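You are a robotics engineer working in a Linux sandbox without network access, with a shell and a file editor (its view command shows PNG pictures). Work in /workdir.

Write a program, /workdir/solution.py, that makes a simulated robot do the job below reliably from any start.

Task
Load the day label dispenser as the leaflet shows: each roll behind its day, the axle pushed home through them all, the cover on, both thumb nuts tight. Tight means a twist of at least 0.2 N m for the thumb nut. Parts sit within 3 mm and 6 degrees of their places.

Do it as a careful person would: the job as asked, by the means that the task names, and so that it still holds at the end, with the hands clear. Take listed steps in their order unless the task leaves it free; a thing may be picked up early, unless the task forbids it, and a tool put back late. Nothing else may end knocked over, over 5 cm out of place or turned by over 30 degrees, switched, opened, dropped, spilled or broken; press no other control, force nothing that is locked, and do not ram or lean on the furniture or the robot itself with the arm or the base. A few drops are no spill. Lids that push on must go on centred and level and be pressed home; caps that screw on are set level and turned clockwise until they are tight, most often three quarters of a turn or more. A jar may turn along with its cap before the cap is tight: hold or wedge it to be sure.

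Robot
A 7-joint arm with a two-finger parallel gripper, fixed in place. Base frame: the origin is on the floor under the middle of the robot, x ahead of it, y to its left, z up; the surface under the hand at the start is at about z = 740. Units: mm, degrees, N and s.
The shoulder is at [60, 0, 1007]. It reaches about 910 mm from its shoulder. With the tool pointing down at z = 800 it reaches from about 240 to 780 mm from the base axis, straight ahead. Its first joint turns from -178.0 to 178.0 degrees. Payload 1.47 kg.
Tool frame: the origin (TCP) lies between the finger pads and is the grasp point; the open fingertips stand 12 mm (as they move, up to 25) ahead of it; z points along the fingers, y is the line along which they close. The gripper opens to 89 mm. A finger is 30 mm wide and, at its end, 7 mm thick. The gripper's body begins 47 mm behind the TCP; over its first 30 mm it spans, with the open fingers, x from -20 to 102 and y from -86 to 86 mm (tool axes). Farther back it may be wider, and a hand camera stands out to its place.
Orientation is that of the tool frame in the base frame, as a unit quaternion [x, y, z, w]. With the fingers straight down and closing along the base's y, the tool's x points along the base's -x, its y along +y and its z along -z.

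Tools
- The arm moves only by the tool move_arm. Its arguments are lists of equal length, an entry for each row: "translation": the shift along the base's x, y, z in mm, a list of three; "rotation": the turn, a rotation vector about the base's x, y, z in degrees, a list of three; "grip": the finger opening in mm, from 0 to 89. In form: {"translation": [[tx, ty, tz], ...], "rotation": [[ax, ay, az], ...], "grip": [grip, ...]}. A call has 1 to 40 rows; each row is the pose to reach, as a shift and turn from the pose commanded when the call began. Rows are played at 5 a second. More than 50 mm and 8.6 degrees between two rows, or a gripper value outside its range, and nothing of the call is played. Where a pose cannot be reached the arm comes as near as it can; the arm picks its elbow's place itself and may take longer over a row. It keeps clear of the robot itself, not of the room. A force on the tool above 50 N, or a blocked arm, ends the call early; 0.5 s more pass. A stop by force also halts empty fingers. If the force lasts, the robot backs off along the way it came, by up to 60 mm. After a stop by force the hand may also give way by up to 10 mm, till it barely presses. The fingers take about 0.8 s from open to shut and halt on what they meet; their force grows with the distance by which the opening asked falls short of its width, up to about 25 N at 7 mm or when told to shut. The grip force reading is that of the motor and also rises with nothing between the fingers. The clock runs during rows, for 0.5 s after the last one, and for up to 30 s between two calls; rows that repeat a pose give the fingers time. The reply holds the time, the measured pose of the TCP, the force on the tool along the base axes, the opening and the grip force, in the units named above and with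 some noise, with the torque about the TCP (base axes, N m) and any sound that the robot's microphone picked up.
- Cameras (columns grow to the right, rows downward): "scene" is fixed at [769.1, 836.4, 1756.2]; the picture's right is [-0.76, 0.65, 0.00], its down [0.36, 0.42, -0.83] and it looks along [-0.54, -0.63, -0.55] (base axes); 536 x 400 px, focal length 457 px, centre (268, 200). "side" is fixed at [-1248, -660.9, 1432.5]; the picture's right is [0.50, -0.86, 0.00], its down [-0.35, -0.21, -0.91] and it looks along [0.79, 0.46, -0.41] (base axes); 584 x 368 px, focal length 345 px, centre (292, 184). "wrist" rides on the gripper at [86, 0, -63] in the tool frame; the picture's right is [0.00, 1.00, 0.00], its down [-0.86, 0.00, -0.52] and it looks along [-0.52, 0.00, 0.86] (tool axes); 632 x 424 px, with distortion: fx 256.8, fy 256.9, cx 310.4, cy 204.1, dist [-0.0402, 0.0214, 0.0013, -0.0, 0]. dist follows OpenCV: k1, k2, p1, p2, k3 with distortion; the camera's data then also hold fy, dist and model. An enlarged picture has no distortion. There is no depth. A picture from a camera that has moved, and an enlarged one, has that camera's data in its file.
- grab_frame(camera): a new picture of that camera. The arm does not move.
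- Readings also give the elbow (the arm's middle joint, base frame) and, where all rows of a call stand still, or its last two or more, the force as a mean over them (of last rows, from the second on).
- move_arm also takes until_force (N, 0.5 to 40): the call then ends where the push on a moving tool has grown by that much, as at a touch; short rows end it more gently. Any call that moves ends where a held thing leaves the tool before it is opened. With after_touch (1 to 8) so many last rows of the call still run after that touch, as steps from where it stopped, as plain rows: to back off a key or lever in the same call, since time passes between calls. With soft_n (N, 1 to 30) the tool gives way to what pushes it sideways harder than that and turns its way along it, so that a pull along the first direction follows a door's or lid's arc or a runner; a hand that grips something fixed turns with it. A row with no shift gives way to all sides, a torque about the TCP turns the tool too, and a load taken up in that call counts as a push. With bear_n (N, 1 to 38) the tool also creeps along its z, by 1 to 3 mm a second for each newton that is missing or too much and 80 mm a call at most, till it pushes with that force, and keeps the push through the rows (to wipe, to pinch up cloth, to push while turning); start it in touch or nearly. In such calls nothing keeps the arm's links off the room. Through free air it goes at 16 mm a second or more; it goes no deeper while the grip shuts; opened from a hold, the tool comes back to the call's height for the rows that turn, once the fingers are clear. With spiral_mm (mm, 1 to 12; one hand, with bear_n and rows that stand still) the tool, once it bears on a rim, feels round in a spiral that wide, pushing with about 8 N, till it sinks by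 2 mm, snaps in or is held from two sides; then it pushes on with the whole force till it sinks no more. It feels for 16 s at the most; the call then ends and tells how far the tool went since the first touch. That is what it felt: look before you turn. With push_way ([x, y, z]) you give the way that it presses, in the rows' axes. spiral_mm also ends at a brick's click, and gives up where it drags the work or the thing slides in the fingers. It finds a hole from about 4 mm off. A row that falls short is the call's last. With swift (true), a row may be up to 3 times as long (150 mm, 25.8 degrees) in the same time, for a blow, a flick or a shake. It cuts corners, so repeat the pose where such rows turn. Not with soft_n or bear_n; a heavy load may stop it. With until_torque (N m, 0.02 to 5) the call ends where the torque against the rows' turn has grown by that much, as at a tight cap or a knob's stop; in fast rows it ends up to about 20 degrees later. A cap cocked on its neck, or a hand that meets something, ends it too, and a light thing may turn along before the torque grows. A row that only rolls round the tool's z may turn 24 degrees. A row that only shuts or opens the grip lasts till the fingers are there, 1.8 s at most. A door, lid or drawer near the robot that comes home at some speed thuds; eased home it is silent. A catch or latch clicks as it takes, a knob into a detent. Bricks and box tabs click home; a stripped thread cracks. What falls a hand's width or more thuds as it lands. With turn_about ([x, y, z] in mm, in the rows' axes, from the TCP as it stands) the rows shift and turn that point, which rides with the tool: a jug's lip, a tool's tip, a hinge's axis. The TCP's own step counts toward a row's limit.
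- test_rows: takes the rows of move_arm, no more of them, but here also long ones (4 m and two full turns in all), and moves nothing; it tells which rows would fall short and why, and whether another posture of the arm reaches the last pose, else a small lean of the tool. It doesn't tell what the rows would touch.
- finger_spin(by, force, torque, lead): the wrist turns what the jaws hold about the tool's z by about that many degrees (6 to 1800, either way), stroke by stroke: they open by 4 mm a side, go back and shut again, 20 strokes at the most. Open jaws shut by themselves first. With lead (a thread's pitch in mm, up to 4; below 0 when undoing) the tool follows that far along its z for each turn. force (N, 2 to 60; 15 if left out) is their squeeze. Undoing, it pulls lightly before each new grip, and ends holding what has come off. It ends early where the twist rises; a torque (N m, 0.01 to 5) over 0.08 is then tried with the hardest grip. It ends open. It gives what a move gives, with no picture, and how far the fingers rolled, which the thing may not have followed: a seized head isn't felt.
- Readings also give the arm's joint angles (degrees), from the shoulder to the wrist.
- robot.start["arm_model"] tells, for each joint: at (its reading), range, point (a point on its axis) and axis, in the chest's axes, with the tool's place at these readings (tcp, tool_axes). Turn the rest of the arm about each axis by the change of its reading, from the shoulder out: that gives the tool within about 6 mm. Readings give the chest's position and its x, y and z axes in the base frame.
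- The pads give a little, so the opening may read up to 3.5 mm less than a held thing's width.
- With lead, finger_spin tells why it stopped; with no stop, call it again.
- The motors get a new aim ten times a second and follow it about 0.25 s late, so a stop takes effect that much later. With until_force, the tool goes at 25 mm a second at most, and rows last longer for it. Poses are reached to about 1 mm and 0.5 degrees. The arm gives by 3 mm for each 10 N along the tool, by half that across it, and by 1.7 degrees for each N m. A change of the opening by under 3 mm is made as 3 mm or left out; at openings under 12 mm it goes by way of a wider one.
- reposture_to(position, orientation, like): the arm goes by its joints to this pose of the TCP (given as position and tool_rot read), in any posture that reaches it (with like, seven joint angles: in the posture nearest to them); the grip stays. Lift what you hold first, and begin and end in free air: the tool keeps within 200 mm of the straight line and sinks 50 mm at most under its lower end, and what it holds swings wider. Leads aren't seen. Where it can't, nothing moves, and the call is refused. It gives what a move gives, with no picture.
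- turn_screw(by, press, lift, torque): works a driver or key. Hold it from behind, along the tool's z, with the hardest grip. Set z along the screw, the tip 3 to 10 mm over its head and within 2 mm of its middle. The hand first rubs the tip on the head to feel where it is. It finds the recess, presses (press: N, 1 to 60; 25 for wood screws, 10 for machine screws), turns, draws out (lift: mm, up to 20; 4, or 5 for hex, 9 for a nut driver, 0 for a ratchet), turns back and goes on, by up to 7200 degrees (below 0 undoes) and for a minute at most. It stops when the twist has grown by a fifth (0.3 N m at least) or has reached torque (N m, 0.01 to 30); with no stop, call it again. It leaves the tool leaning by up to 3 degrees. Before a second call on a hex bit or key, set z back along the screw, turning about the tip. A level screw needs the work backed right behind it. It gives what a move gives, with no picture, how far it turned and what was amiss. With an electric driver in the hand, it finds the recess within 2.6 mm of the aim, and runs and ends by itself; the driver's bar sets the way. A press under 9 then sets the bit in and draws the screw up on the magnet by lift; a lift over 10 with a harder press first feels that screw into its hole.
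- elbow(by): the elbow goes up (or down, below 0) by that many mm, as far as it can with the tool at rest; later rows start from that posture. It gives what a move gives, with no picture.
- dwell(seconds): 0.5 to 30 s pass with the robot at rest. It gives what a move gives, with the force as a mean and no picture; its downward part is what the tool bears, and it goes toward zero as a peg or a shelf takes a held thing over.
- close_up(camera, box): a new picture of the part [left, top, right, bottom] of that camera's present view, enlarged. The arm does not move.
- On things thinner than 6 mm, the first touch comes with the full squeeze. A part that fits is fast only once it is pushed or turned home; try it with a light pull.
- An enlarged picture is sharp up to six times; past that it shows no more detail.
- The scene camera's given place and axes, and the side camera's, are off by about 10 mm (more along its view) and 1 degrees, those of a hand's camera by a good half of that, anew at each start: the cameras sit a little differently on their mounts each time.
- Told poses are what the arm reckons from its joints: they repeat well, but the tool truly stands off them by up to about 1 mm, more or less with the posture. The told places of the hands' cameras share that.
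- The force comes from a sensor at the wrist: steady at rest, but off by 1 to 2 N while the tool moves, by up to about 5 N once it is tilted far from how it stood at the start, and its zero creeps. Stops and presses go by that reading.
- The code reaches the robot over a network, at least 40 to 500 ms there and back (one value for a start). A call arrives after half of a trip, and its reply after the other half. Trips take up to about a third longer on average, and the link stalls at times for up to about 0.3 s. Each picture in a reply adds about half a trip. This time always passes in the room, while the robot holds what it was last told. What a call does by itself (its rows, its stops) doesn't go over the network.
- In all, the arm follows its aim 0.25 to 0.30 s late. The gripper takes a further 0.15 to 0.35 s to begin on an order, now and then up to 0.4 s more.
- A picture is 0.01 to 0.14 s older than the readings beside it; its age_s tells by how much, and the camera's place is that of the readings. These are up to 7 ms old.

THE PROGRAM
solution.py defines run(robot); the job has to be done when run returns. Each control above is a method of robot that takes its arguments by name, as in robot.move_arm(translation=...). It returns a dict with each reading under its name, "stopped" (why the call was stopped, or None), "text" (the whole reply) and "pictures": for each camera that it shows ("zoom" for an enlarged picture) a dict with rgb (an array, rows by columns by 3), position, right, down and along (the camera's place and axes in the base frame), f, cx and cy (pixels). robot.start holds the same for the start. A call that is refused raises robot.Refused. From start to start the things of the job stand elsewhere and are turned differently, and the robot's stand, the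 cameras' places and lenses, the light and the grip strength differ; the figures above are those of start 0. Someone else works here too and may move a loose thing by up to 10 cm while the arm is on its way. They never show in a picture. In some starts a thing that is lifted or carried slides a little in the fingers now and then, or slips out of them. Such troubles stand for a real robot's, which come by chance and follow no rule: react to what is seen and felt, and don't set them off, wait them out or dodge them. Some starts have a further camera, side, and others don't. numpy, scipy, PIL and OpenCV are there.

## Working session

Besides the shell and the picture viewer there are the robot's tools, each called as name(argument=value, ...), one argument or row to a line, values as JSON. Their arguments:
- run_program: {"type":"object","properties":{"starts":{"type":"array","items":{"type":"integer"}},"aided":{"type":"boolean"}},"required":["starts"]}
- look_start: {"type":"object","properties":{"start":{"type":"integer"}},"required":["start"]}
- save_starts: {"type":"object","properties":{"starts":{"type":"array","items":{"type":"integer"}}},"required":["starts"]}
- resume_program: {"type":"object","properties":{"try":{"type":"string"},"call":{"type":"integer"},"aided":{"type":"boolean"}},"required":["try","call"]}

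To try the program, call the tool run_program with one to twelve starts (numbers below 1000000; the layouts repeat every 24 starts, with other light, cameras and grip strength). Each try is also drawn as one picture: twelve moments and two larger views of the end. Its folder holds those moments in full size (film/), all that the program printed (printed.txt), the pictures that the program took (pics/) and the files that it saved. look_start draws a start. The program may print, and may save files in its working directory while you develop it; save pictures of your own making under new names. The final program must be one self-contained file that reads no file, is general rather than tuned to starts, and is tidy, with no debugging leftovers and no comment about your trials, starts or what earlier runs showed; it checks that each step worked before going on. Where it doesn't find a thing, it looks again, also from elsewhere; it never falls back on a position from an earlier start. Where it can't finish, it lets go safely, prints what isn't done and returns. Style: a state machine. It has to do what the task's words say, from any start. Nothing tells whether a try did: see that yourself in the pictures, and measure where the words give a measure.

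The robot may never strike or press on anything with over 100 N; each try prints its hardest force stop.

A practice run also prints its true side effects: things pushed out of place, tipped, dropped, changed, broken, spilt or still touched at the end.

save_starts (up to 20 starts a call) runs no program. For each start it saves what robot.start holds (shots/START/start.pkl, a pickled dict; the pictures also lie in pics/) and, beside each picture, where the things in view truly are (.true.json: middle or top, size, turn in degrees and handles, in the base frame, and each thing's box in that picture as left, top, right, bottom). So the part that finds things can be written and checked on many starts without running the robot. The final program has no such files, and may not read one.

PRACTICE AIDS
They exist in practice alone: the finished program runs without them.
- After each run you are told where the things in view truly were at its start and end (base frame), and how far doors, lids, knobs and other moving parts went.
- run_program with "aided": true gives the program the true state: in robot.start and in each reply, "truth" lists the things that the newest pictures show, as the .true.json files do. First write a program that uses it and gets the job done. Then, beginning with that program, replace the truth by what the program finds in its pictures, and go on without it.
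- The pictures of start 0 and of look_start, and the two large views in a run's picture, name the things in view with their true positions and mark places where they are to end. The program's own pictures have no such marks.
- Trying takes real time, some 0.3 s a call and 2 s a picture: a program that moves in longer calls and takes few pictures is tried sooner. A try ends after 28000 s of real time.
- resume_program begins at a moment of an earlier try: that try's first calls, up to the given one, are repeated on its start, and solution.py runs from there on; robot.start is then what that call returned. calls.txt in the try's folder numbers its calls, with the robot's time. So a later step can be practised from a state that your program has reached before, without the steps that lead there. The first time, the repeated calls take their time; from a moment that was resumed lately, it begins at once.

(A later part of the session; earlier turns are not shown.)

```bash
cd /workdir && cat src/a_base.py src/e_grips.py
```

```text
"""Loads the day label dispenser: seven rolls, the axle, the cover and two thumb nuts.

The day strip on the dispenser gives the dispenser's frame and calibrates the
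hand camera.  That frame has its origin on the table under the middle of the
axle, u along the axle toward MON, v toward the day strip and z up.  A state
machine then looks for each part, fits it, and checks it before going on.
Units: mm, degrees, N.
"""
from collections import namedtuple
from functools import lru_cache

import cv2
import numpy as np
from scipy.ndimage import gaussian_filter1d, grey_dilation
from scipy.optimize import least_squares
from scipy.spatial.transform import Rotation

# The arm and its hand.
SHOULDER = np.array([60.0, 0.0, 1007.0])
ARM_SPAN = 641.0            # shoulder to wrist centre, with the elbow still a little bent
WRIST_BACK, WRIST_SIDE = 247.0, 76.0
LENS = np.array([86.0, 0.0, -63.0])
LENS_ALONG = np.array([-0.517, 0.0, 0.856])
MOUNT_SPREAD = np.array([4.0, 4.0, 9.0, 0.6, 0.6, 0.6])     # how far the camera may sit from its told place
TABLE_NOMINAL = 740.0
OPEN = 89.0

# The dispenser, in its own frame.
DAYS = ('blue', 'yellow', 'red', 'brown', 'green', 'orange', 'black')
BAY_U = 93.0 - 31.0 * np.arange(7)
BASE_TOP = 20.0
LABEL_V, LABEL_Z, LABEL_HALF = 43.8, 20.4, (13.5, 9.7)
WALL_IN, WALL_OUT, WALL_HALF, WALL_TOP = 110.0, 123.5, 30.0, 77.5
BORE_Z = 46.0
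STUD_U, STUD_TOP = 117.0, 95.5
TRAY_TOP = 4.0
EASEL_FOOT, EASEL_SLOPE = -150.0, 0.675
AXLE_REST = np.array([0.0, 101.0, 17.0])

# The loose parts.
ROLL_R, ROLL_HALF, CORE_R = 26.0, 12.5, 12.5
AXLE_HALF, ROD_R, KNOB_R, KNOB_LENGTH = 131.0, 5.0, 11.0, 20.0
AXLE_DIP = 0.023             # the slope of the axle as it lies on its knob and its tip
COVER_HALF = np.array([130.0, 28.0, 3.0])
NUT_R, NUT_HALF = 13.5, 8.0

EX, EY, EZ = np.eye(3)


def unit(v):
    return v / np.linalg.norm(v, axis=-1, keepdims=True)


def wrap(angle):
    return (angle + 180.0) % 360.0 - 180.0


def turn(vector):
    """The matrix of a rotation vector in degrees."""
    return Rotation.from_rotvec(vector, degrees=True).as_matrix()


def turn_between(start, end):
    """The rotation vector, in degrees, that takes one orientation to another."""
    return Rotation.from_matrix(end @ start.T).as_rotvec(degrees=True)


def level(heading):
    """The horizontal unit vector with this heading."""
    return np.array([np.cos(np.radians(heading)), np.sin(np.radians(heading)), 0.0])


def heading_of(v):
    return float(np.degrees(np.arctan2(v[1], v[0])))


def attitude(heading, lean=0.0, side=0.0):
    """A tool orientation: fingers down with the camera toward `heading`, then the
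    fingers swung toward that heading by `lean` and to the left of it by `side`."""
    x = level(heading)
    y = np.cross(-EZ, x)
    return turn(lean * y) @ turn(side * x) @ np.column_stack([x, y, -EZ])


def split(R):
    """An orientation as the heading of the upright tool and the tilt that follows."""
    axis = np.cross(-EZ, R[:, 2])
    size = np.linalg.norm(axis)
    tilt = axis / max(size, 1e-9) * np.degrees(np.arctan2(size, -R[2, 2]))
    return heading_of((turn(-tilt) @ R)[:, 0]), tilt


def azimuth(p):
    return heading_of(p - SHOULDER)


def from_shoulder(p, R):
    """The way from the shoulder to the TCP in tool axes; poses may be stacked."""
    return np.moveaxis(np.einsum('...i,...ij->...j', p - SHOULDER, R), -1, 0)


def stretch(p, R):
    """How far the wrist centre is from the shoulder at this tool pose."""
    x, y, z = from_shoulder(p, R)
    return np.hypot(z - WRIST_BACK, np.hypot(x, y) - WRIST_SIDE)


def wrist_roll(p, R):
    """Roughly the last joint's angle: zero with the camera facing away from the shoulder."""
    x, y, _ = from_shoulder(p, R)
    return np.degrees(np.arctan2(y, x))


def in_reach(p, R, margin=0.0):
    x, y, _ = from_shoulder(p, R)
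    span = stretch(p, R)
    return (span > 190.0) & (span < ARM_SPAN - margin) & (np.abs(wrist_roll(p, R)) < 155.0) & (np.hypot(x, y) > 150.0)


def lean_into_reach(p, R):
    """The orientation, tipped away from the shoulder as far as the reach demands."""
    axis = np.cross(level(azimuth(p)), EZ)
    for angle in np.arange(0.0, 70.0, 1.0):
        tipped = turn(angle * axis) @ R
        if stretch(p, tipped) <= ARM_SPAN:
            return tipped
    return R


def tip_ahead(opening):
    """How far the fingertips stand ahead of the TCP: they swing on 55 mm links."""
    return float(np.sqrt(55.0 ** 2 - (opening / 2.0 - 9.0) ** 2) - 29.9)


class Frame:
    """A rigid placement: `out` takes its coordinates to the parent's, `into` back."""

    def __init__(self, origin, axes):
        self.origin, self.axes = np.asarray(origin, float), np.asarray(axes, float)

    def out(self, points):
        return np.asarray(points, float) @ self.axes.T + self.origin

    def into(self, points):
        return (np.asarray(points, float) - self.origin) @ self.axes

    def carry(self, inner):
        return Frame(self.out(inner.origin), self.axes @ inner.axes)

    def holding(self, other):
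        return Frame(self.into(other.origin), self.axes.T @ other.axes)

    def inverse(self):
        return Frame(self.into(np.zeros(3)), self.axes.T)

    def moved(self, by):
        return Frame(self.origin + by, self.axes)

    def backed(self, distance):
        return self.moved(-distance * self.axes[:, 2])

    def spun(self, vector):
        """Turned about its own origin, by a rotation vector in its own axes."""
        return Frame(self.origin, self.axes @ turn(vector))

    @property
    def heading(self):
        return heading_of(self.axes[:, 0])


WORLD = Frame(np.zeros(3), np.eye(3))


def flat_frame(origin, heading):
    return Frame(origin, turn(heading * EZ))


def axis_frame(origin, axis):
    """The frame with this first axis whose second axis is level."""
    x = unit(np.asarray(axis, float))
    y = unit(np.cross(EZ, x)) if abs(x[2]) < 0.999 else unit(EY - x * x[1])
    return Frame(origin, np.column_stack([x, y, np.cross(x, y)]))


class Trouble(Exception):
    """A step did not work out; the state machine decides what follows."""


class Hand:
    """The arm and gripper, driven by absolute poses."""

    def __init__(self, robot):
        self.robot = robot
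        self.grip = OPEN
        self.note(robot.start)
        self.aim_p, self.aim_R = self.p, self.R

    def note(self, reply):
        self.reply = reply
        self.p = np.array(reply['position'], float)
        self.R = Rotation.from_quat(reply['tool_rot']).as_matrix()
        self.roll = -float(reply['joint angles'][-1])
        self.width = float(reply['grip_width'])
        self.force = np.array(reply.get('mean force', reply['force']), float)
        self.moment = np.array(reply['moment'], float)

    def resync(self, reply):
        """Takes over a reply after which the arm's aim is no longer the last row."""
        self.note(reply)
        self.aim_p, self.aim_R = self.p, self.R

    @property
    def frame(self):
        return Frame(self.p, self.R)

    @property
    def squeezing(self):
        return self.width > self.grip + 2.5

    def play(self, poses, grip=None, **options):
        """Runs through the poses; tells whether it got to the last without a stop."""
        if grip is not None:
            self.grip = float(np.clip(grip, 0.0, OPEN))
        for first in range(0, len(poses), 40):
            part = poses[first:first + 40]
            reply = self.robot.move_arm(
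                translation=[(p - self.aim_p).tolist() for p, _ in part],
                rotation=[turn_between(self.aim_R, R).tolist() for _, R in part],
                grip=[self.grip] * len(part), **options)
            if reply['stopped'] or 'out of reach' in reply['text']:
                start_p, start_R = self.aim_p, self.aim_R
                way, spin = part[-1][0] - start_p, turn_between(start_R, part[-1][1])
                self.resync(reply)
                if "row's line" in (reply['stopped'] or '') and way @ way > 0.01:
                    share = (self.p - start_p) @ way / (way @ way)
                    self.aim_p, self.aim_R = start_p + share * way, turn(share * spin) @ start_R
                return False
            self.note(reply)
            self.aim_p, self.aim_R = part[-1]
        return True

    def line(self, p=None, R=None, step=30.0, rest=0, **options):
        """Goes straight to a pose, by `step` mm a row, and stays for `rest` rows."""
        p = self.aim_p if p is None else np.asarray(p, float)
        R = self.aim_R if R is None else R
        shift, spin = p - self.aim_p, turn_between(self.aim_R, R)
        n = int(np.ceil(max(np.linalg.norm(shift) / step, np.linalg.norm(spin) / min(7.0, step), 1)))
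        parts = [(i + 1) / n for i in range(n)] + [1.0] * rest
        return self.play([(self.aim_p + k * shift, turn(k * spin) @ self.aim_R) for k in parts], **options)

    def shift(self, by, **options):
        return self.line(self.aim_p + by, **options)

    def swing(self, start, end, step, wound):
        """Poses from one to another around the shoulder; `wound` tells roughly how the wrist is rolled at both."""
        (p0, R0), (p1, R1) = start, end
        (h0, tilt0), (h1, tilt1) = split(R0), split(R1)
        a0, da = azimuth(p0), wrap(azimuth(p1) - azimuth(p0))
        roll0, roll1 = wound + wrap(np.array([h0 - a0, h1 - a0 - da]) - wound)
        r0, r1 = (np.linalg.norm((p - SHOULDER)[:2]) for p in (p0, p1))
        length = np.linalg.norm([r1 - r0, np.radians(da) * max(r0, r1), p1[2] - p0[2]])
        angle = abs(roll1 - roll0 + da) + np.linalg.norm(tilt1 - tilt0)
        n = int(np.ceil(max(length / step, angle / 6.0, 1)))
        poses = []
        for k in np.arange(1, n) / n:
            p = SHOULDER + (r0 + k * (r1 - r0)) * level(a0 + k * da)
            p[2] = p0[2] + k * (p1[2] - p0[2])
            R = turn(tilt0 + k * (tilt1 - tilt0)) @ attitude(a0 + k * da + roll0 + k * (roll1 - roll0))
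            poses.append((p, lean_into_reach(p, R)))
        return poses + [(p1, R1)]

    def route(self, p, R, height, step=40.0):
        """The way to a pose, no lower than `height` while it goes across: its rise, crossing and descent."""
        ends = [(self.aim_p, self.aim_R), (np.asarray(p, float), R)]
        above = [np.array([q[0], q[1], max(q[2], height)]) for q, _ in ends]
        stops = [ends[0]] + [(q, lean_into_reach(q, Q)) for q, (_, Q) in zip(above, ends)] + [ends[1]]
        wound, legs = np.array([self.roll, self.roll, 0.0, 0.0]), []
        for leg, (start, end) in enumerate(zip(stops, stops[1:])):
            poses = [start]
            for q, Q in self.swing(start, end, step, wound[leg:leg + 2]):
                q0, Q0 = poses[-1]
                spin = turn_between(Q0, Q)
                n = int(np.ceil(max(np.linalg.norm(spin) / 8.0, np.linalg.norm(q - q0) / 48.0, 1)))
                poses += [(q0 + (q - q0) * k / n, turn(spin * k / n) @ Q0) for k in range(1, n + 1)]
            legs.append(poses[1:])
        return legs

    def travel(self, legs, grip=None):
        if not self.play(sum(legs, []) + legs[-1][-1:] * 2, grip=grip):
            raise Trouble('the arm was stopped on its way: %s' % (self.reply['stopped'] or 'out of reach'))
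        self.trim()

    def trim(self):
        """In free air: takes out what has crept in between the aim and the reading."""
        p, R = self.aim_p, self.aim_R
        if np.abs(self.p - p).max() > 1.2 or np.linalg.norm(turn_between(self.R, R)) > 0.45:
            self.aim_p, self.aim_R = self.p, self.R
            self.line(p, R, rest=1)

    def raise_elbow(self):
        self.note(self.robot.elbow(by=300.0))

        self.line(grip=opening, rest=3)

    def feel(self):
        """The steady force on the tool."""
        self.line(rest=2)
        return self.force


WIDTH = {'roll': 2 * ROLL_R, 'axle': 2 * ROD_R, 'cover': 2 * COVER_HALF[1], 'nut': 2 * NUT_R}
SLACK = {'roll': 12.0, 'axle': 14.0, 'cover': 8.0, 'nut': 12.0}
NUT_UPRIGHT = axis_frame(np.zeros(3), EZ).inverse()

Grip = namedtuple('Grip', 'cost tool width')       # the tool's pose in the part's frame, and the part's width there


def pinch(x, bottom, heading, lean, width):
    """The tool with its fingertips over x and their lowest corner at the height `bottom`."""
    tips = Frame([x, 0.0, bottom + 15.0 * abs(np.sin(np.radians(lean)))], attitude(heading, lean))
    return tips.backed(tip_ahead(width))


def nut_pinch(heading, lean):
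    """A grip on an upright nut; a leaning one has a corner of the pads at the nut's axis."""
    ahead = 12.0 * np.clip(lean / 35.0, -1.0, 1.0) * np.cos(np.radians(lean))
    return flat_frame(np.zeros(3), heading).carry(pinch(ahead, 3.0 - NUT_HALF, 0.0, lean, WIDTH['nut']))


def in_sight(tool, point):
    return unit(tool.into(point) - LENS) @ LENS_ALONG > np.cos(np.radians(36.0))


@lru_cache(maxsize=None)
def grips(kind):
    """The ways to hold a part for putting it in its place."""
    width = WIDTH[kind]
    if kind == 'roll':
        return [Grip(0.5 * abs(x) + heading / 60.0, pinch(x, -14.0, heading, lean, width), width) for heading in (0, 180)
                for lean in (0, 8, 16, 24, 32, 45, -8, -16, -24, -32, -45) for x in (0, 2, -2, 4, -4, 7, -7)]
    if kind == 'axle':
        return rod_grips(-72, (0, -8, 8, -16, -21, 22))
    if kind == 'cover':
        ways = [(x * side, side, pinch(x * side, bottom, 90 - 90 * side, lean, width)) for side in (1, -1)
                for lean in (0, 7, 14, 21, 28, 35, -7, -14) for x in range(-75, 76, 15) for bottom in (-7.0, -1.8)]
        return [Grip(0.25 * abs(x) + 60.0 * (not in_sight(tool, side * COVER_HALF * EX)), tool, width) for x, side, tool in ways]
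    return [Grip(0.0, NUT_UPRIGHT.carry(nut_pinch(0.0, lean)), width) for lean in range(-45, 61, 5)]


@lru_cache(maxsize=None)
def spare_grips(kind):
    """The ways to hold a part for getting it out of an awkward pose."""
    if kind == 'roll':
        by_faces = [Grip(15.0 + abs(across) - depth, pinch(0.0, -depth, 90, 0, 2 * ROLL_HALF).moved(across * EY), 2 * ROLL_HALF)
                    for depth in (8.0, -2.0) for across in (0.0, 9.0, -9.0)]
        return by_faces + rim_grips((-ROLL_HALF, ROLL_HALF), range(-90, 91, 15), (13.0, 9.0, 5.0), (0, 8, -8), WIDTH[kind])
    if kind == 'nut':
        return rim_grips((-2.5, NUT_HALF), range(-180, 180, 15), (7.0, 4.0, 2.5, 1.0), (0, 5, -5, 10, -10), WIDTH[kind])
    return rod_grips(-24, range(-72, 97, 24)) if kind == 'axle' else grips(kind)


def rod_grips(best, offsets):
    return [Grip(0.2 * abs(offset) + heading / 30.0, pinch(best + offset, -6.0, heading, lean, 2 * ROD_R), 2 * ROD_R)
            for heading in (0, 180) for lean in (0, 8, 16, 24, 32, 40, 48, 56, -8, -16, -24) for offset in offsets
            if best + offset - 0.4 * abs(lean) > KNOB_LENGTH - AXLE_HALF + 17.5]


def rim_grips(span, leans, depths, offsets, width):
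    """Grips across a round part from any side, whose pads cover enough of its rim's span."""
    middle, line = np.mean(span) * EX, np.linspace(*span, 20) - np.mean(span)
    ways = []
    for R in (attitude(0.0, lean) for lean in leans):
        for depth in depths:
            for offset in offsets:
                covered = np.mean((np.abs(line * R[0, 0] - offset) < 14.0) & (line * R[0, 2] < depth - 1.0))
                if covered > 0.45:
                    tool = Frame(middle + offset * R[:, 0], R).backed(tip_ahead(width) - depth)
                    ways.append(Grip(60.0 * (1.0 - covered) + 0.5 * abs(offset) + 2.0 * (depths[0] - depth), tool, width))
    return ways


def knob_grips():
    """The ways to hold the axle's knob that keep the fingers off the wall when it is home."""
    return [Grip(0.0, pinch(KNOB_LENGTH - AXLE_HALF - 18.0, -12.0, heading, lean * (1 - heading / 90), 2 * KNOB_R), 2 * KNOB_R)
            for heading in (0, 180) for lean in (0, 10, 20, 30)]


def alike(kind):
    """The turns that leave a part looking the same, as (costs, matrices)."""
    if kind == 'cover':
        return np.array([0.0, 60.0]), np.array([np.eye(3), turn(180.0 * EZ)])
    spins = turn(np.outer(np.arange(-180.0, 180.0, 5.0), EX))
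    if kind != 'roll':
        return np.zeros(len(spins)), spins
    return np.repeat([0.0, 60.0], len(spins)), np.vstack([spins, turn(180.0 * EZ) @ spins])


class Spot:
    """A pose at which a part is taken or left, with the ways in and out and what stands around it."""

    def __init__(self, room, kind, pose, obstacles, ways, approach=0.0):
        self.room, self.pose, self.ways, self.approach = room, pose, ways, approach
        self.obstacles = [distance for distance in obstacles if distance(pose.origin[None])[0] < 420.0]
        self.slack = SLACK[kind]
        self.costs, turns = alike(kind)
        self.axes = pose.axes @ turns
        self.tools, self.best = lru_cache(None)(self.tools), lru_cache(None)(self.best)

    def tools(self, grip):
        """The tool poses within reach that give this grip here, the most upright first: costs, places, orientations."""
        p, R = self.pose.origin + self.axes @ grip.tool.origin, self.axes @ grip.tool.axes
        tilt = np.degrees(np.arccos(np.clip(-R[:, 2, 2], -1.0, 1.0)))
        axes = self.room.axes @ R
        good = tilt < 62.0
        for way in [np.zeros(3)] + self.ways:
            good &= in_reach(self.room.out(p + way), axes, 1.0)
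        cramped = np.maximum(300.0 - stretch(self.room.out(p), axes), 0.0)
        cost = self.costs + tilt + 0.03 * np.abs(wrist_roll(self.room.out(p), axes)) + 0.05 * cramped
        order = [i for i in np.argsort(cost) if good[i]]
        return cost[order], p[order], R[order]

    def least(self, grip):
        return self.tools(grip)[0].min(initial=np.inf)

    def best(self, grip):
        """The best tool pose for this grip, with tight room counted against it: (cost, pose)."""
        costs, p, R = self.tools(grip)
        points = np.vstack([hand_points(grip.width + self.slack), finger_points(grip.width)])
        few = p[:, None] + np.einsum('nij,mj->nmi', R, points[::23])
        roomy = np.all([distance(few).min(1) > 0.3 for distance in self.obstacles], axis=0)
        best = (np.inf, None)
        for i in np.flatnonzero(roomy)[:12]:
            if costs[i] >= best[0]:
                break
            tool = Frame(p[i], R[i])
            gap = clearance(tool.out(points), self.obstacles)
            if gap > 0.3:
                passed = [tool.moved(k * self.ways[0]) for k in (0.25, 0.5)] + [tool.backed(k * self.approach) for k in (0.5, 1.0)]
                gap = min(gap, clearance(np.vstack([pose.out(points) for pose in passed]), self.obstacles))
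            if gap > 0.3:
                best = min(best, (costs[i] + 4.0 * max(0.0, 3.5 - gap) ** 2, tool), key=lambda option: option[0])
        return best


def plan_grip(choices, take, leave):
    """The best grip that works at both spots: (tool where the part is taken, tool where it is left, width)."""
    best = (400.0, None)
    for grip in sorted(choices, key=lambda grip: grip.cost + take.least(grip) + leave.least(grip)):
        if grip.cost + take.least(grip) + leave.least(grip) >= best[0]:
            break
        take_cost, take_tool = take.best(grip)
        if grip.cost + take_cost + leave.least(grip) < best[0]:
            leave_cost, leave_tool = leave.best(grip)
            if grip.cost + take_cost + leave_cost < best[0]:
                best = (grip.cost + take_cost + leave_cost, (take_tool, leave_tool, grip.width))
    return best[1]
```

```bash
cd /workdir && cat src/c_room.py src/d_parts.py
```

```text
def outside(excess):
    """The signed distance to a box, from how far a point lies beyond it along each axis."""
    return np.sqrt(sum(np.maximum(k, 0.0) ** 2 for k in excess)) + np.minimum(np.maximum.reduce(excess), 0.0)


def block(us, vs, zs):
    return lambda points: outside([np.abs(points[..., k] - (low + high) / 2) - (high - low) / 2
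                                   for k, (low, high) in enumerate((us, vs, zs))])


def easel(foot):
    """The room behind the dispenser that is left to the leaflet, which leans back from v = foot."""
    def distance(points):
        u, v, z = np.moveaxis(points, -1, 0)
        return np.max([(v + EASEL_SLOPE * z - foot) / np.hypot(1.0, EASEL_SLOPE), z - 275.0, -470.0 - u], axis=0)
    return distance


FIXTURES = [block((-122.5, 122.5), (-36, 56), (0, BASE_TOP)),
            block((-WALL_IN, WALL_IN), (-22.5, 22.5), (0, 36)),
            block((WALL_IN, WALL_OUT), (-WALL_HALF, WALL_HALF), (0, WALL_TOP)),
            block((-WALL_OUT, -WALL_IN), (-WALL_HALF, WALL_HALF), (0, WALL_TOP)),
            block((STUD_U - 3, STUD_U + 3), (-3, 3), (0, STUD_TOP)),
            block((-STUD_U - 3, -STUD_U + 3), (-3, 3), (0, STUD_TOP)),
            block((-400, -179), (-86, 65), (0, TRAY_TOP)),                       # the rolls' tray
            *[block((-396, -183), (v - 2, v + 2), (0, 14)) for v in (-73, -30, 12, 56)],
            block((-75, 75), (-107, -91), (0, 5)),                              # the cover's rest
            *[block((u - 5, u + 5), (-136, -66), (0, 12)) for u in (-80, 80)],
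            block((-75, 75), (93, 109), (0, 5)),                                # the axle's rest
            *[block((u - 6, u + 6), (89, 113), (0, 22)) for u in (-80, 80)],
            lambda points: points[..., 2] + 0.5]


def skin(xs, ys, zs, gap):
    """Points over the surface of a box."""
    spans = [np.linspace(a, b, int(np.ceil(abs(b - a) / gap)) + 1) for a, b in (xs, ys, zs)]
    grid = np.stack(np.meshgrid(*spans, indexing='ij'), -1)
    inner = np.zeros(grid.shape[:3], bool)
    inner[1:-1, 1:-1, 1:-1] = True
    return grid[~inner]


HAND_BODY = np.vstack([skin((-20, 20), (-50, 50), (-77, -47), 8), skin((-30, 30), (-52, 52), (-110, -77), 12),
                       skin((-52, 42), (-45, 45), (-150, -90), 14), skin((-45, 45), (-58, 45), (-290, -150), 22),
                       skin((70, 104), (-16, 16), (-84, -48), 8), skin((35, 80), (-8, 8), (-120, -78), 12)])


def finger_points(opening):
    tip, inner = tip_ahead(opening), opening / 2.0
    finger = [skin((-15, 15), (inner, inner + 7), (tip - 42, tip), 4)]
    for up, out in ((8, 12), (18, 14), (30, 18), (42, 23), (54, 28), (62, 37), (70, 45), (85, 42)):
        finger.append(skin((-8, 8), (inner + 7, inner + out), (tip - up, tip - up), 6))
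    finger = np.vstack(finger)
    return np.vstack([finger, finger * [1, -1, 1]])


@lru_cache(maxsize=64)
def hand_points(opening):
    """Points over the gripper and wrist, in the tool frame."""
    return np.vstack([finger_points(opening), HAND_BODY])


def clearance(points, obstacles):
    """How far points of the dispenser frame stay from the obstacles."""
    return min(float(distance(points).min()) for distance in obstacles)


def lathe(*rings):
    """Points on circles about the first axis, each given as (place along it, radius)."""
    a = np.linspace(0.0, 2 * np.pi, 60, endpoint=False)
    return np.vstack([np.column_stack([np.full(len(a), x), r * np.cos(a), r * np.sin(a)]) for x, r in rings])


class Solid:
    """A convex piece of a part: a body of revolution about the first axis, or a box."""

    def __init__(self, points):
        self.points = points
        self.round = len(points) > 8
        low, high = points.min(0), points.max(0)
        self.middle, self.half = (low + high) / 2, (high - low) / 2
        along = np.linspace(low[0], high[0], int(self.half[0] / 4.0) + 2)
        self.skin = lathe(*[(x, self.half[1]) for x in along])[::5] if self.round else skin(*zip(low, high), 10.0)

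    def distance(self, points):
        x, y, z = np.moveaxis(np.abs(points - self.middle), -1, 0)
        return outside([k - half for k, half in zip((x, np.hypot(y, z)) if self.round else (x, y, z), self.half)])

    def outline(self, eye, gap):
        """Points along its outline as seen from the eye, and the outline's direction at each."""
        rays = unit(self.points - eye)
        facing = axis_frame(eye, rays.mean(0)).into(self.points)
        flat = (facing[:, 1:] / np.maximum(facing[:, :1], 1.0) * 1000.0).astype(np.float32)
        order = cv2.convexHull(flat, clockwise=False, returnPoints=False).ravel()
        loop = self.points[np.append(order, order[0])]
        run = np.append(0.0, np.cumsum(np.linalg.norm(np.diff(loop, axis=0), axis=1)))
        places = np.arange(gap / 2, run[-1], gap)
        piece = np.searchsorted(run, places) - 1
        along = unit(np.diff(loop, axis=0))[piece]
        return loop[piece] + along * (places - run[piece])[:, None], along


SHAPES = {
    'roll': [Solid(lathe(*[(s * (ROLL_HALF - k), ROLL_R - 0.7 + k) for s in (-1, 1) for k in (0.0, 0.7)]))],
    'axle': [Solid(lathe((-AXLE_HALF, KNOB_R - 2.2), (2.2 - AXLE_HALF, KNOB_R), (KNOB_LENGTH - AXLE_HALF, KNOB_R))),
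             Solid(lathe((KNOB_LENGTH - AXLE_HALF, ROD_R), (AXLE_HALF - 5.0, ROD_R), (AXLE_HALF, 3.0)))],
    'cover': [Solid(corners((-1, 1), (-1, 1), (-1, 0.5)) * COVER_HALF)],
    'nut': [Solid(lathe((-NUT_HALF, 7.0), (-2.5, NUT_R), (NUT_HALF, NUT_R)))],
}


class Part:
    """A loose part and its pose in the dispenser's frame, as far as that is known."""

    def __init__(self, kind, name, seat=None):
        self.kind, self.name, self.seat = kind, name, seat
        self.pose = None
        self.lost_at = None
        self.done = False

    def __str__(self):
        return self.kind if self.name == self.kind else '%s %s' % (self.name, self.kind)

    def lose(self):
        """Gives up its pose, keeping only where to begin the search."""
        if self.pose is not None:
            self.lost_at, self.pose = self.pose.origin, None

    @property
    def solids(self):
        return SHAPES[self.kind]

    @property
    def points(self):
        return np.vstack([solid.points for solid in self.solids])

    @property
    def skin(self):
        """Points all over it, a few mm apart."""
        return np.vstack([solid.skin for solid in self.solids])

    def distance(self, points, pose=None):
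        inside = (pose or self.pose).into(points)
        return np.min([solid.distance(inside) for solid in self.solids], axis=0)

    def around(self, pose, margin):
        """The corners of a box around the part at this pose."""
        return pose.out(corners(*zip(self.points.min(0) - margin, self.points.max(0) + margin)))

    def resting_height(self, pose):
        """How high its middle is if it lies like this on the table, the tray, the dispenser's base or the cover's rest."""
        u, v, _ = pose.origin
        if self.kind == 'cover':
            return 15.0 if abs(v + 101.0) < 35.0 and abs(u) < 80.0 else COVER_HALF[2]
        ground = TRAY_TOP if -400 < u < -179 and -86 < v < 65 else BASE_TOP if abs(u) < WALL_IN and -36 < v < 56 else 0.0
        return ground + pose.origin[2] - pose.out(self.points)[:, 2].min()

    def turn_onto(self, pose, goal):
        """The least turn, as a rotation vector, that makes the part at `pose` lie as at `goal`."""
        if self.kind == 'cover':
            return min((turn_between(pose.axes, goal.spun(angle * EZ).axes) for angle in (0, 180)), key=np.linalg.norm)
        axis, aim = pose.axes[:, 0], goal.axes[:, 0]
        aim = -aim if self.kind == 'roll' and axis @ aim < 0 else aim
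        across = np.cross(axis, aim)
        size = np.linalg.norm(across)
        return across / max(size, 1e-9) * np.degrees(np.arctan2(size, axis @ aim))

    def lies_at(self, pose, goal, distance=3.0, angle=6.0):
        return (np.linalg.norm(pose.origin - goal.origin) < distance
                and np.linalg.norm(self.turn_onto(pose, goal)) < angle)

    def likeness(self, view):
        """How much each pixel looks like this part; it falls by about one across its outline."""
        if self.kind == 'cover':
            gleam = ramp(view.rgb.min(2).astype(np.float32), 232.0, 248.0) * ramp(view.val, 1.04, 1.12)
            return np.maximum(view.hued(213, 25) * ramp(view.sat, 0.03, 0.17) * ramp(view.val, 0.4, 0.6), gleam)
        if self.kind in ('nut', 'axle'):
            return -0.6 * np.log(view.val + 0.1)
        if self.name == 'black':
            red, green, blue = cv2.split(view.colour)
            tinge = np.maximum(np.abs(green - red), np.abs(blue - green) - 0.03) / (view.val + 0.08)
            image = (ramp(view.val, 0.75, 0.4) + ramp(view.val, 0.35, 0.1)) / 2.0 * ramp(tinge, 0.2, 0.06)
        else:
            image = view.hued(*ROLL_HUES[self.name]) * ramp(view.sat, *((0.3, 0.55) if self.name == 'blue' else (0.1, 0.35)))
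        own_label = corners((-14.5, 14.5), (LABEL_V - 10.7, LABEL_V + 10.7), (LABEL_Z,)) + self.seat.origin * EX
        return np.where(view.outline(own_label), np.nan, image)


ROLL_HUES = dict(HUES, brown=(23, 10))


def disc(pixels):
    return cv2.getStructuringElement(cv2.MORPH_ELLIPSE, (int(min(pixels, 120.0)) | 1,) * 2)


def tray_colour(view):
    return view.hued(188, 22) * ramp(view.sat, 0.08, 0.34)


def hidden(points, eye, obstacles, skip=0.0):
    """Which points have an obstacle between them and the eye, farther off than `skip`."""
    way = eye - points
    steps = np.arange(skip + 1.0, 150.0, 4.0)[:, None, None]
    along = points + np.minimum(steps, np.linalg.norm(way, axis=1)[:, None]) * unit(way)
    return np.any([(distance(along) < 0.8).any(0) for distance in obstacles], axis=0) if obstacles else np.zeros(len(points), bool)


def sharp_steps(profiles):
    """Profiles that fall at each sharp step of the given ones, up or down, and ignore soft shading."""
    slope = np.nan_to_num(np.diff(profiles, prepend=profiles[:, :1]))
    slope = gaussian_filter1d(slope, 1.5) - gaussian_filter1d(slope, 6.0)
    return 0.0 * profiles - 2.0 * np.cumsum(np.abs(slope), axis=1)


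def visible_outline(view, image, part, pose, obstacles):
    """The points of a part's outline that a view shows, their pixels and their outward normals in pixels to the mm."""
    eye = pose.into(view.camera.origin)
    points, along = [], []
    for solid in part.solids:
        p, t = solid.outline(eye, max(1.5, solid.half.max() / 50.0))
        alone = ~hidden(p, eye, [other.distance for other in part.solids if other is not solid])
        points.append(p[alone])
        along.append(t[alone])
    points, along = np.vstack(points), np.vstack(along)
    places = pose.out(points)
    pixels, depth = view.project(places), view.camera.into(places)[:, 2:]
    keep = np.isfinite(view.sample(image, pixels[None])[0]) & (depth[:, 0] > 20.0)
    keep[keep] = ~hidden(places[keep], view.camera.origin, obstacles, 3.0)
    normals = unit(view.project(pose.out(points + 0.2 * along))[keep] - pixels[keep])[:, ::-1] * [1, -1]
    return points[keep], pixels[keep], normals * view.f / depth[keep]


class Outline:
    """The visible outline of a part at a pose in some views, and how their images fall across it within `reach` mm."""

    def __init__(self, views, images, part, pose, reach, obstacles):
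        seen = [(view, image, *visible_outline(view, image, part, pose, obstacles)) for view, image in zip(views, images)]
        seen = [entry for entry in seen if len(entry[2]) >= 12]
        if not seen:
            raise Trouble('too little of the %s is in view' % part)
        self.views, images, self.points, pixels, normals = zip(*seen)
        self.pixels, scale = np.vstack(pixels), np.linalg.norm(np.vstack(normals), axis=1, keepdims=True)
        self.across = np.vstack(normals) / scale ** 2
        span = max(min(0.15 * reach, 0.8), 1.5 / np.median(scale))
        self.offsets = np.arange(-reach - span, reach + 1.1 * span, span / 4.0)
        profiles, sides = [], []
        for number, (view, image, points, pixels, normals) in enumerate(seen):
            profiles.append(view.sample(image, pixels[:, None] + self.offsets[:, None] * normals[:, None]))
            lengthwise = np.diff(view.project(pose.out(points.mean(0) + [0 * EX, EX])), axis=0)[0]
            angle = np.arctan2(*normals.T) - np.arctan2(*lengthwise)
            sides.append(4 * number + np.round(angle / (np.pi / 2)).astype(int) % 4)
        self.profiles, self.side = np.vstack(profiles), np.concatenate(sides)
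        self.shiny = (part.kind == 'axle') & (np.vstack(self.points)[:, 0] > KNOB_LENGTH - AXLE_HALF + 0.01)
        self.profiles[self.shiny] = sharp_steps(self.profiles[self.shiny])
        self.edge, self.fall = steps_along(-self.profiles, self.offsets, 4)
        self.weight = 1.0 / np.sqrt(np.bincount(self.side)[self.side])

    def shifts(self, pose):
        """How far each point moves outward, in mm, if the part takes another pose."""
        pixels = np.vstack([view.project(pose.out(points)) for view, points in zip(self.views, self.points)])
        return ((pixels - self.pixels) * self.across).sum(1)

    def votes(self, shifts, blur):
        """For each row of shifts, how much of the shifted outline lies on edges, give or take `blur` mm."""
        gap = self.offsets[1] - self.offsets[0]
        edges = np.tanh(np.maximum(np.nan_to_num(self.profiles[:, :-8] - self.profiles[:, 8:]), 0.0) / 0.25)
        near = np.arange(-int(blur / gap), int(blur / gap) + 1) * gap / blur
        edges = grey_dilation(edges, structure=-0.8 * np.abs(near)[None], mode='constant')
        places = np.round((shifts - self.offsets[4]) / gap).astype(int)
        inside = (places >= 0) & (places < edges.shape[1])
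        values = edges[np.arange(len(edges)), np.clip(places, 0, edges.shape[1] - 1)] * inside
        return values @ self.weight / self.weight.sum()


SCATTER = np.random.default_rng(0).uniform(-1.0, 1.0, (4000, 6))


def fit_outline(part, pose, views, spread, obstacles=(), axes=np.eye(3), pivot=None, sides=3):
    """Moves the part until its outline lies on the edges in the views.

    `spread` tells how far it may be off: mm along and degrees about the `axes`.
    Gives the pose and the share of the outline found there, as a mean over its
    four sides in each view, of which so many must show.  The axle is judged by its knob.
    """
    images = [part.likeness(view) for view in views]
    pivot = pose.origin if pivot is None else pivot
    pixel = 1.0 / views[0].scale_at(pivot)
    spread = np.append(spread, 0.1 + 0.6 * pixel)       # the last unknown is how much blur swells the outline

    def placed(x):
        spin = turn(axes @ (x * spread)[3:6])
        return Frame(pivot + axes @ (x * spread)[:3] + spin @ (pose.origin - pivot), spin @ pose.axes)

    def gaps(x):
        return outline.shifts(placed(x)) + x[6] * spread[6] - outline.edge

    try:
        outline = Outline(views, images, part, pose, 1.3 * spread[:3].max() + 2.0, obstacles)
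        slopes = np.array([outline.shifts(placed(step)) for step in np.eye(7)[:6]])
        best = np.zeros((1, 6))
        for scale in (1.0, 0.4, 0.15):
            tries = np.vstack([best, best[np.arange(len(SCATTER)) % len(best)] + scale * SCATTER])
            votes = outline.votes(tries @ slopes, 0.3 + 0.3 * scale * spread[:3].max()) - 0.02 * (tries ** 2).sum(1)
            best = tries[np.argsort(-votes)[:10]]
        x = np.append(best[0], 0.0)
        for reach in (2.0, 1.2, 1.0):
            reach = max(reach, 2.0 * pixel)
            outline = Outline(views, images, part, placed(x), reach, obstacles)
            weight = ramp(outline.fall, 0.03, 0.3) * outline.weight
            for _ in range(3):
                root = np.sqrt(weight / (1.0 + (gaps(x) / (0.1 + 0.2 * reach)) ** 2)) / 0.5
                x = least_squares(lambda x: np.append(root * gaps(x), 2.0 * x), x, max_nfev=3).x
    except Trouble:
        return pose, 0.0
    found = (outline.fall > 0.08) & (np.abs(gaps(x)) < max(0.8, 1.2 * pixel))
    judged = ~outline.shiny if sides > 2 else np.ones_like(found)
    shares = [found[side].mean() for side in (judged & (outline.side == k) for k in range(4 * len(views))) if side.sum() >= 4]
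    return placed(x), float(np.sum(shares) / max(len(shares), sides))


def spread_axes(count):
    """So many directions, spread evenly over the upper half of a sphere."""
    z = (np.arange(count) + 0.5) / count
    return [np.sqrt(1.0 - h * h) * level(137.508 * k) + h * EZ for k, h in enumerate(z)]


def match_silhouettes(part, place, views):
    """Tries all axes and all places nearby: the pose in which a round part stands out best in all views."""
    images = [part.likeness(view) for view in views]
    images = [np.nan_to_num(np.where(view.free, image, np.nan), nan=np.nanmedian(image)) for view, image in zip(views, images)]
    for reach, gap, count in ((51.0, 3.0, 50), (12.0, 1.0, 200)):
        steps = np.arange(-reach, reach + 0.1, gap)
        places = place + np.stack(np.meshgrid(steps, steps, steps), -1).reshape(-1, 3)
        shrunk = [(view, 1.0 / view.scale_at(place)) for view in views]
        smalls = [cv2.resize(image.astype(np.float32), None, fx=k, fy=k, interpolation=cv2.INTER_AREA)
                  for image, (_, k) in zip(images, shrunk)]
        cells = [np.clip((view.project(places) + 0.5) * k, 0, np.array(small.shape[::-1]) - 1).astype(int).T
                 for small, (view, k) in zip(smalls, shrunk)]
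        best, band = (-np.inf, None), disc(5.0 + 2.0 * gap)
        for axis in spread_axes(count):
            total = 0.0
            for small, (view, k), (cols, rows) in zip(smalls, shrunk, cells):
                points = (view.project(axis_frame(place, axis).out(part.points)) - view.project(place)) * k + 40.0
                shape = cv2.fillConvexPoly(np.zeros((81, 81), np.float32), cv2.convexHull(np.round(points * 4).astype(np.int32)), 1, shift=2)
                inner, outer = shape - cv2.erode(shape, band), cv2.dilate(shape, band) - shape
                total = total + cv2.filter2D(small, -1, inner / inner.sum() - outer / outer.sum(), borderType=cv2.BORDER_REPLICATE)[rows, cols]
            best = max(best, (total.max(), axis_frame(places[total.argmax()], axis)), key=lambda match: match[0])
        place = best[1].origin
    return best[1]


def collar_evidence(pose, views):
    """Above zero if the views show a nut's bright collar where this pose has it, below if they show none there."""
    evidence = 0.0
    for view in views:
        facing = -unit(pose.into(view.camera.origin))[0]
        collar, shoulder = (np.nan_to_num(view.sample(view.val, view.project(pose.out(lathe(circle)))[None])) + 0.03
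                            for circle in ((-NUT_HALF, 5.0), (-2.5, 11.0)))
        evidence += max(facing - 0.2, 0.0) * np.log(np.percentile(collar, 40) / np.percentile(shoulder, 40) / 1.6)
    return evidence


def fit_anyhow(part, place, views, obstacles):
    """Fits a roll or a nut that lies near the place in any way: its pose and the share of its outline found."""
    guess = match_silhouettes(part, place, views)
    guesses = [guess] if part.kind == 'roll' else [guess, guess.moved(5.5 * guess.axes[:, 0]).spun(180.0 * EZ)]
    fits = [fit_outline(part, pose, views, (4, 3, 3, 0.01, 12, 12), obstacles, pose.axes, sides=2 * len(views) + 1) for pose in guesses]
    return max(fits, key=lambda fit: fit[1] + 0.3 * collar_evidence(fit[0], views))
```

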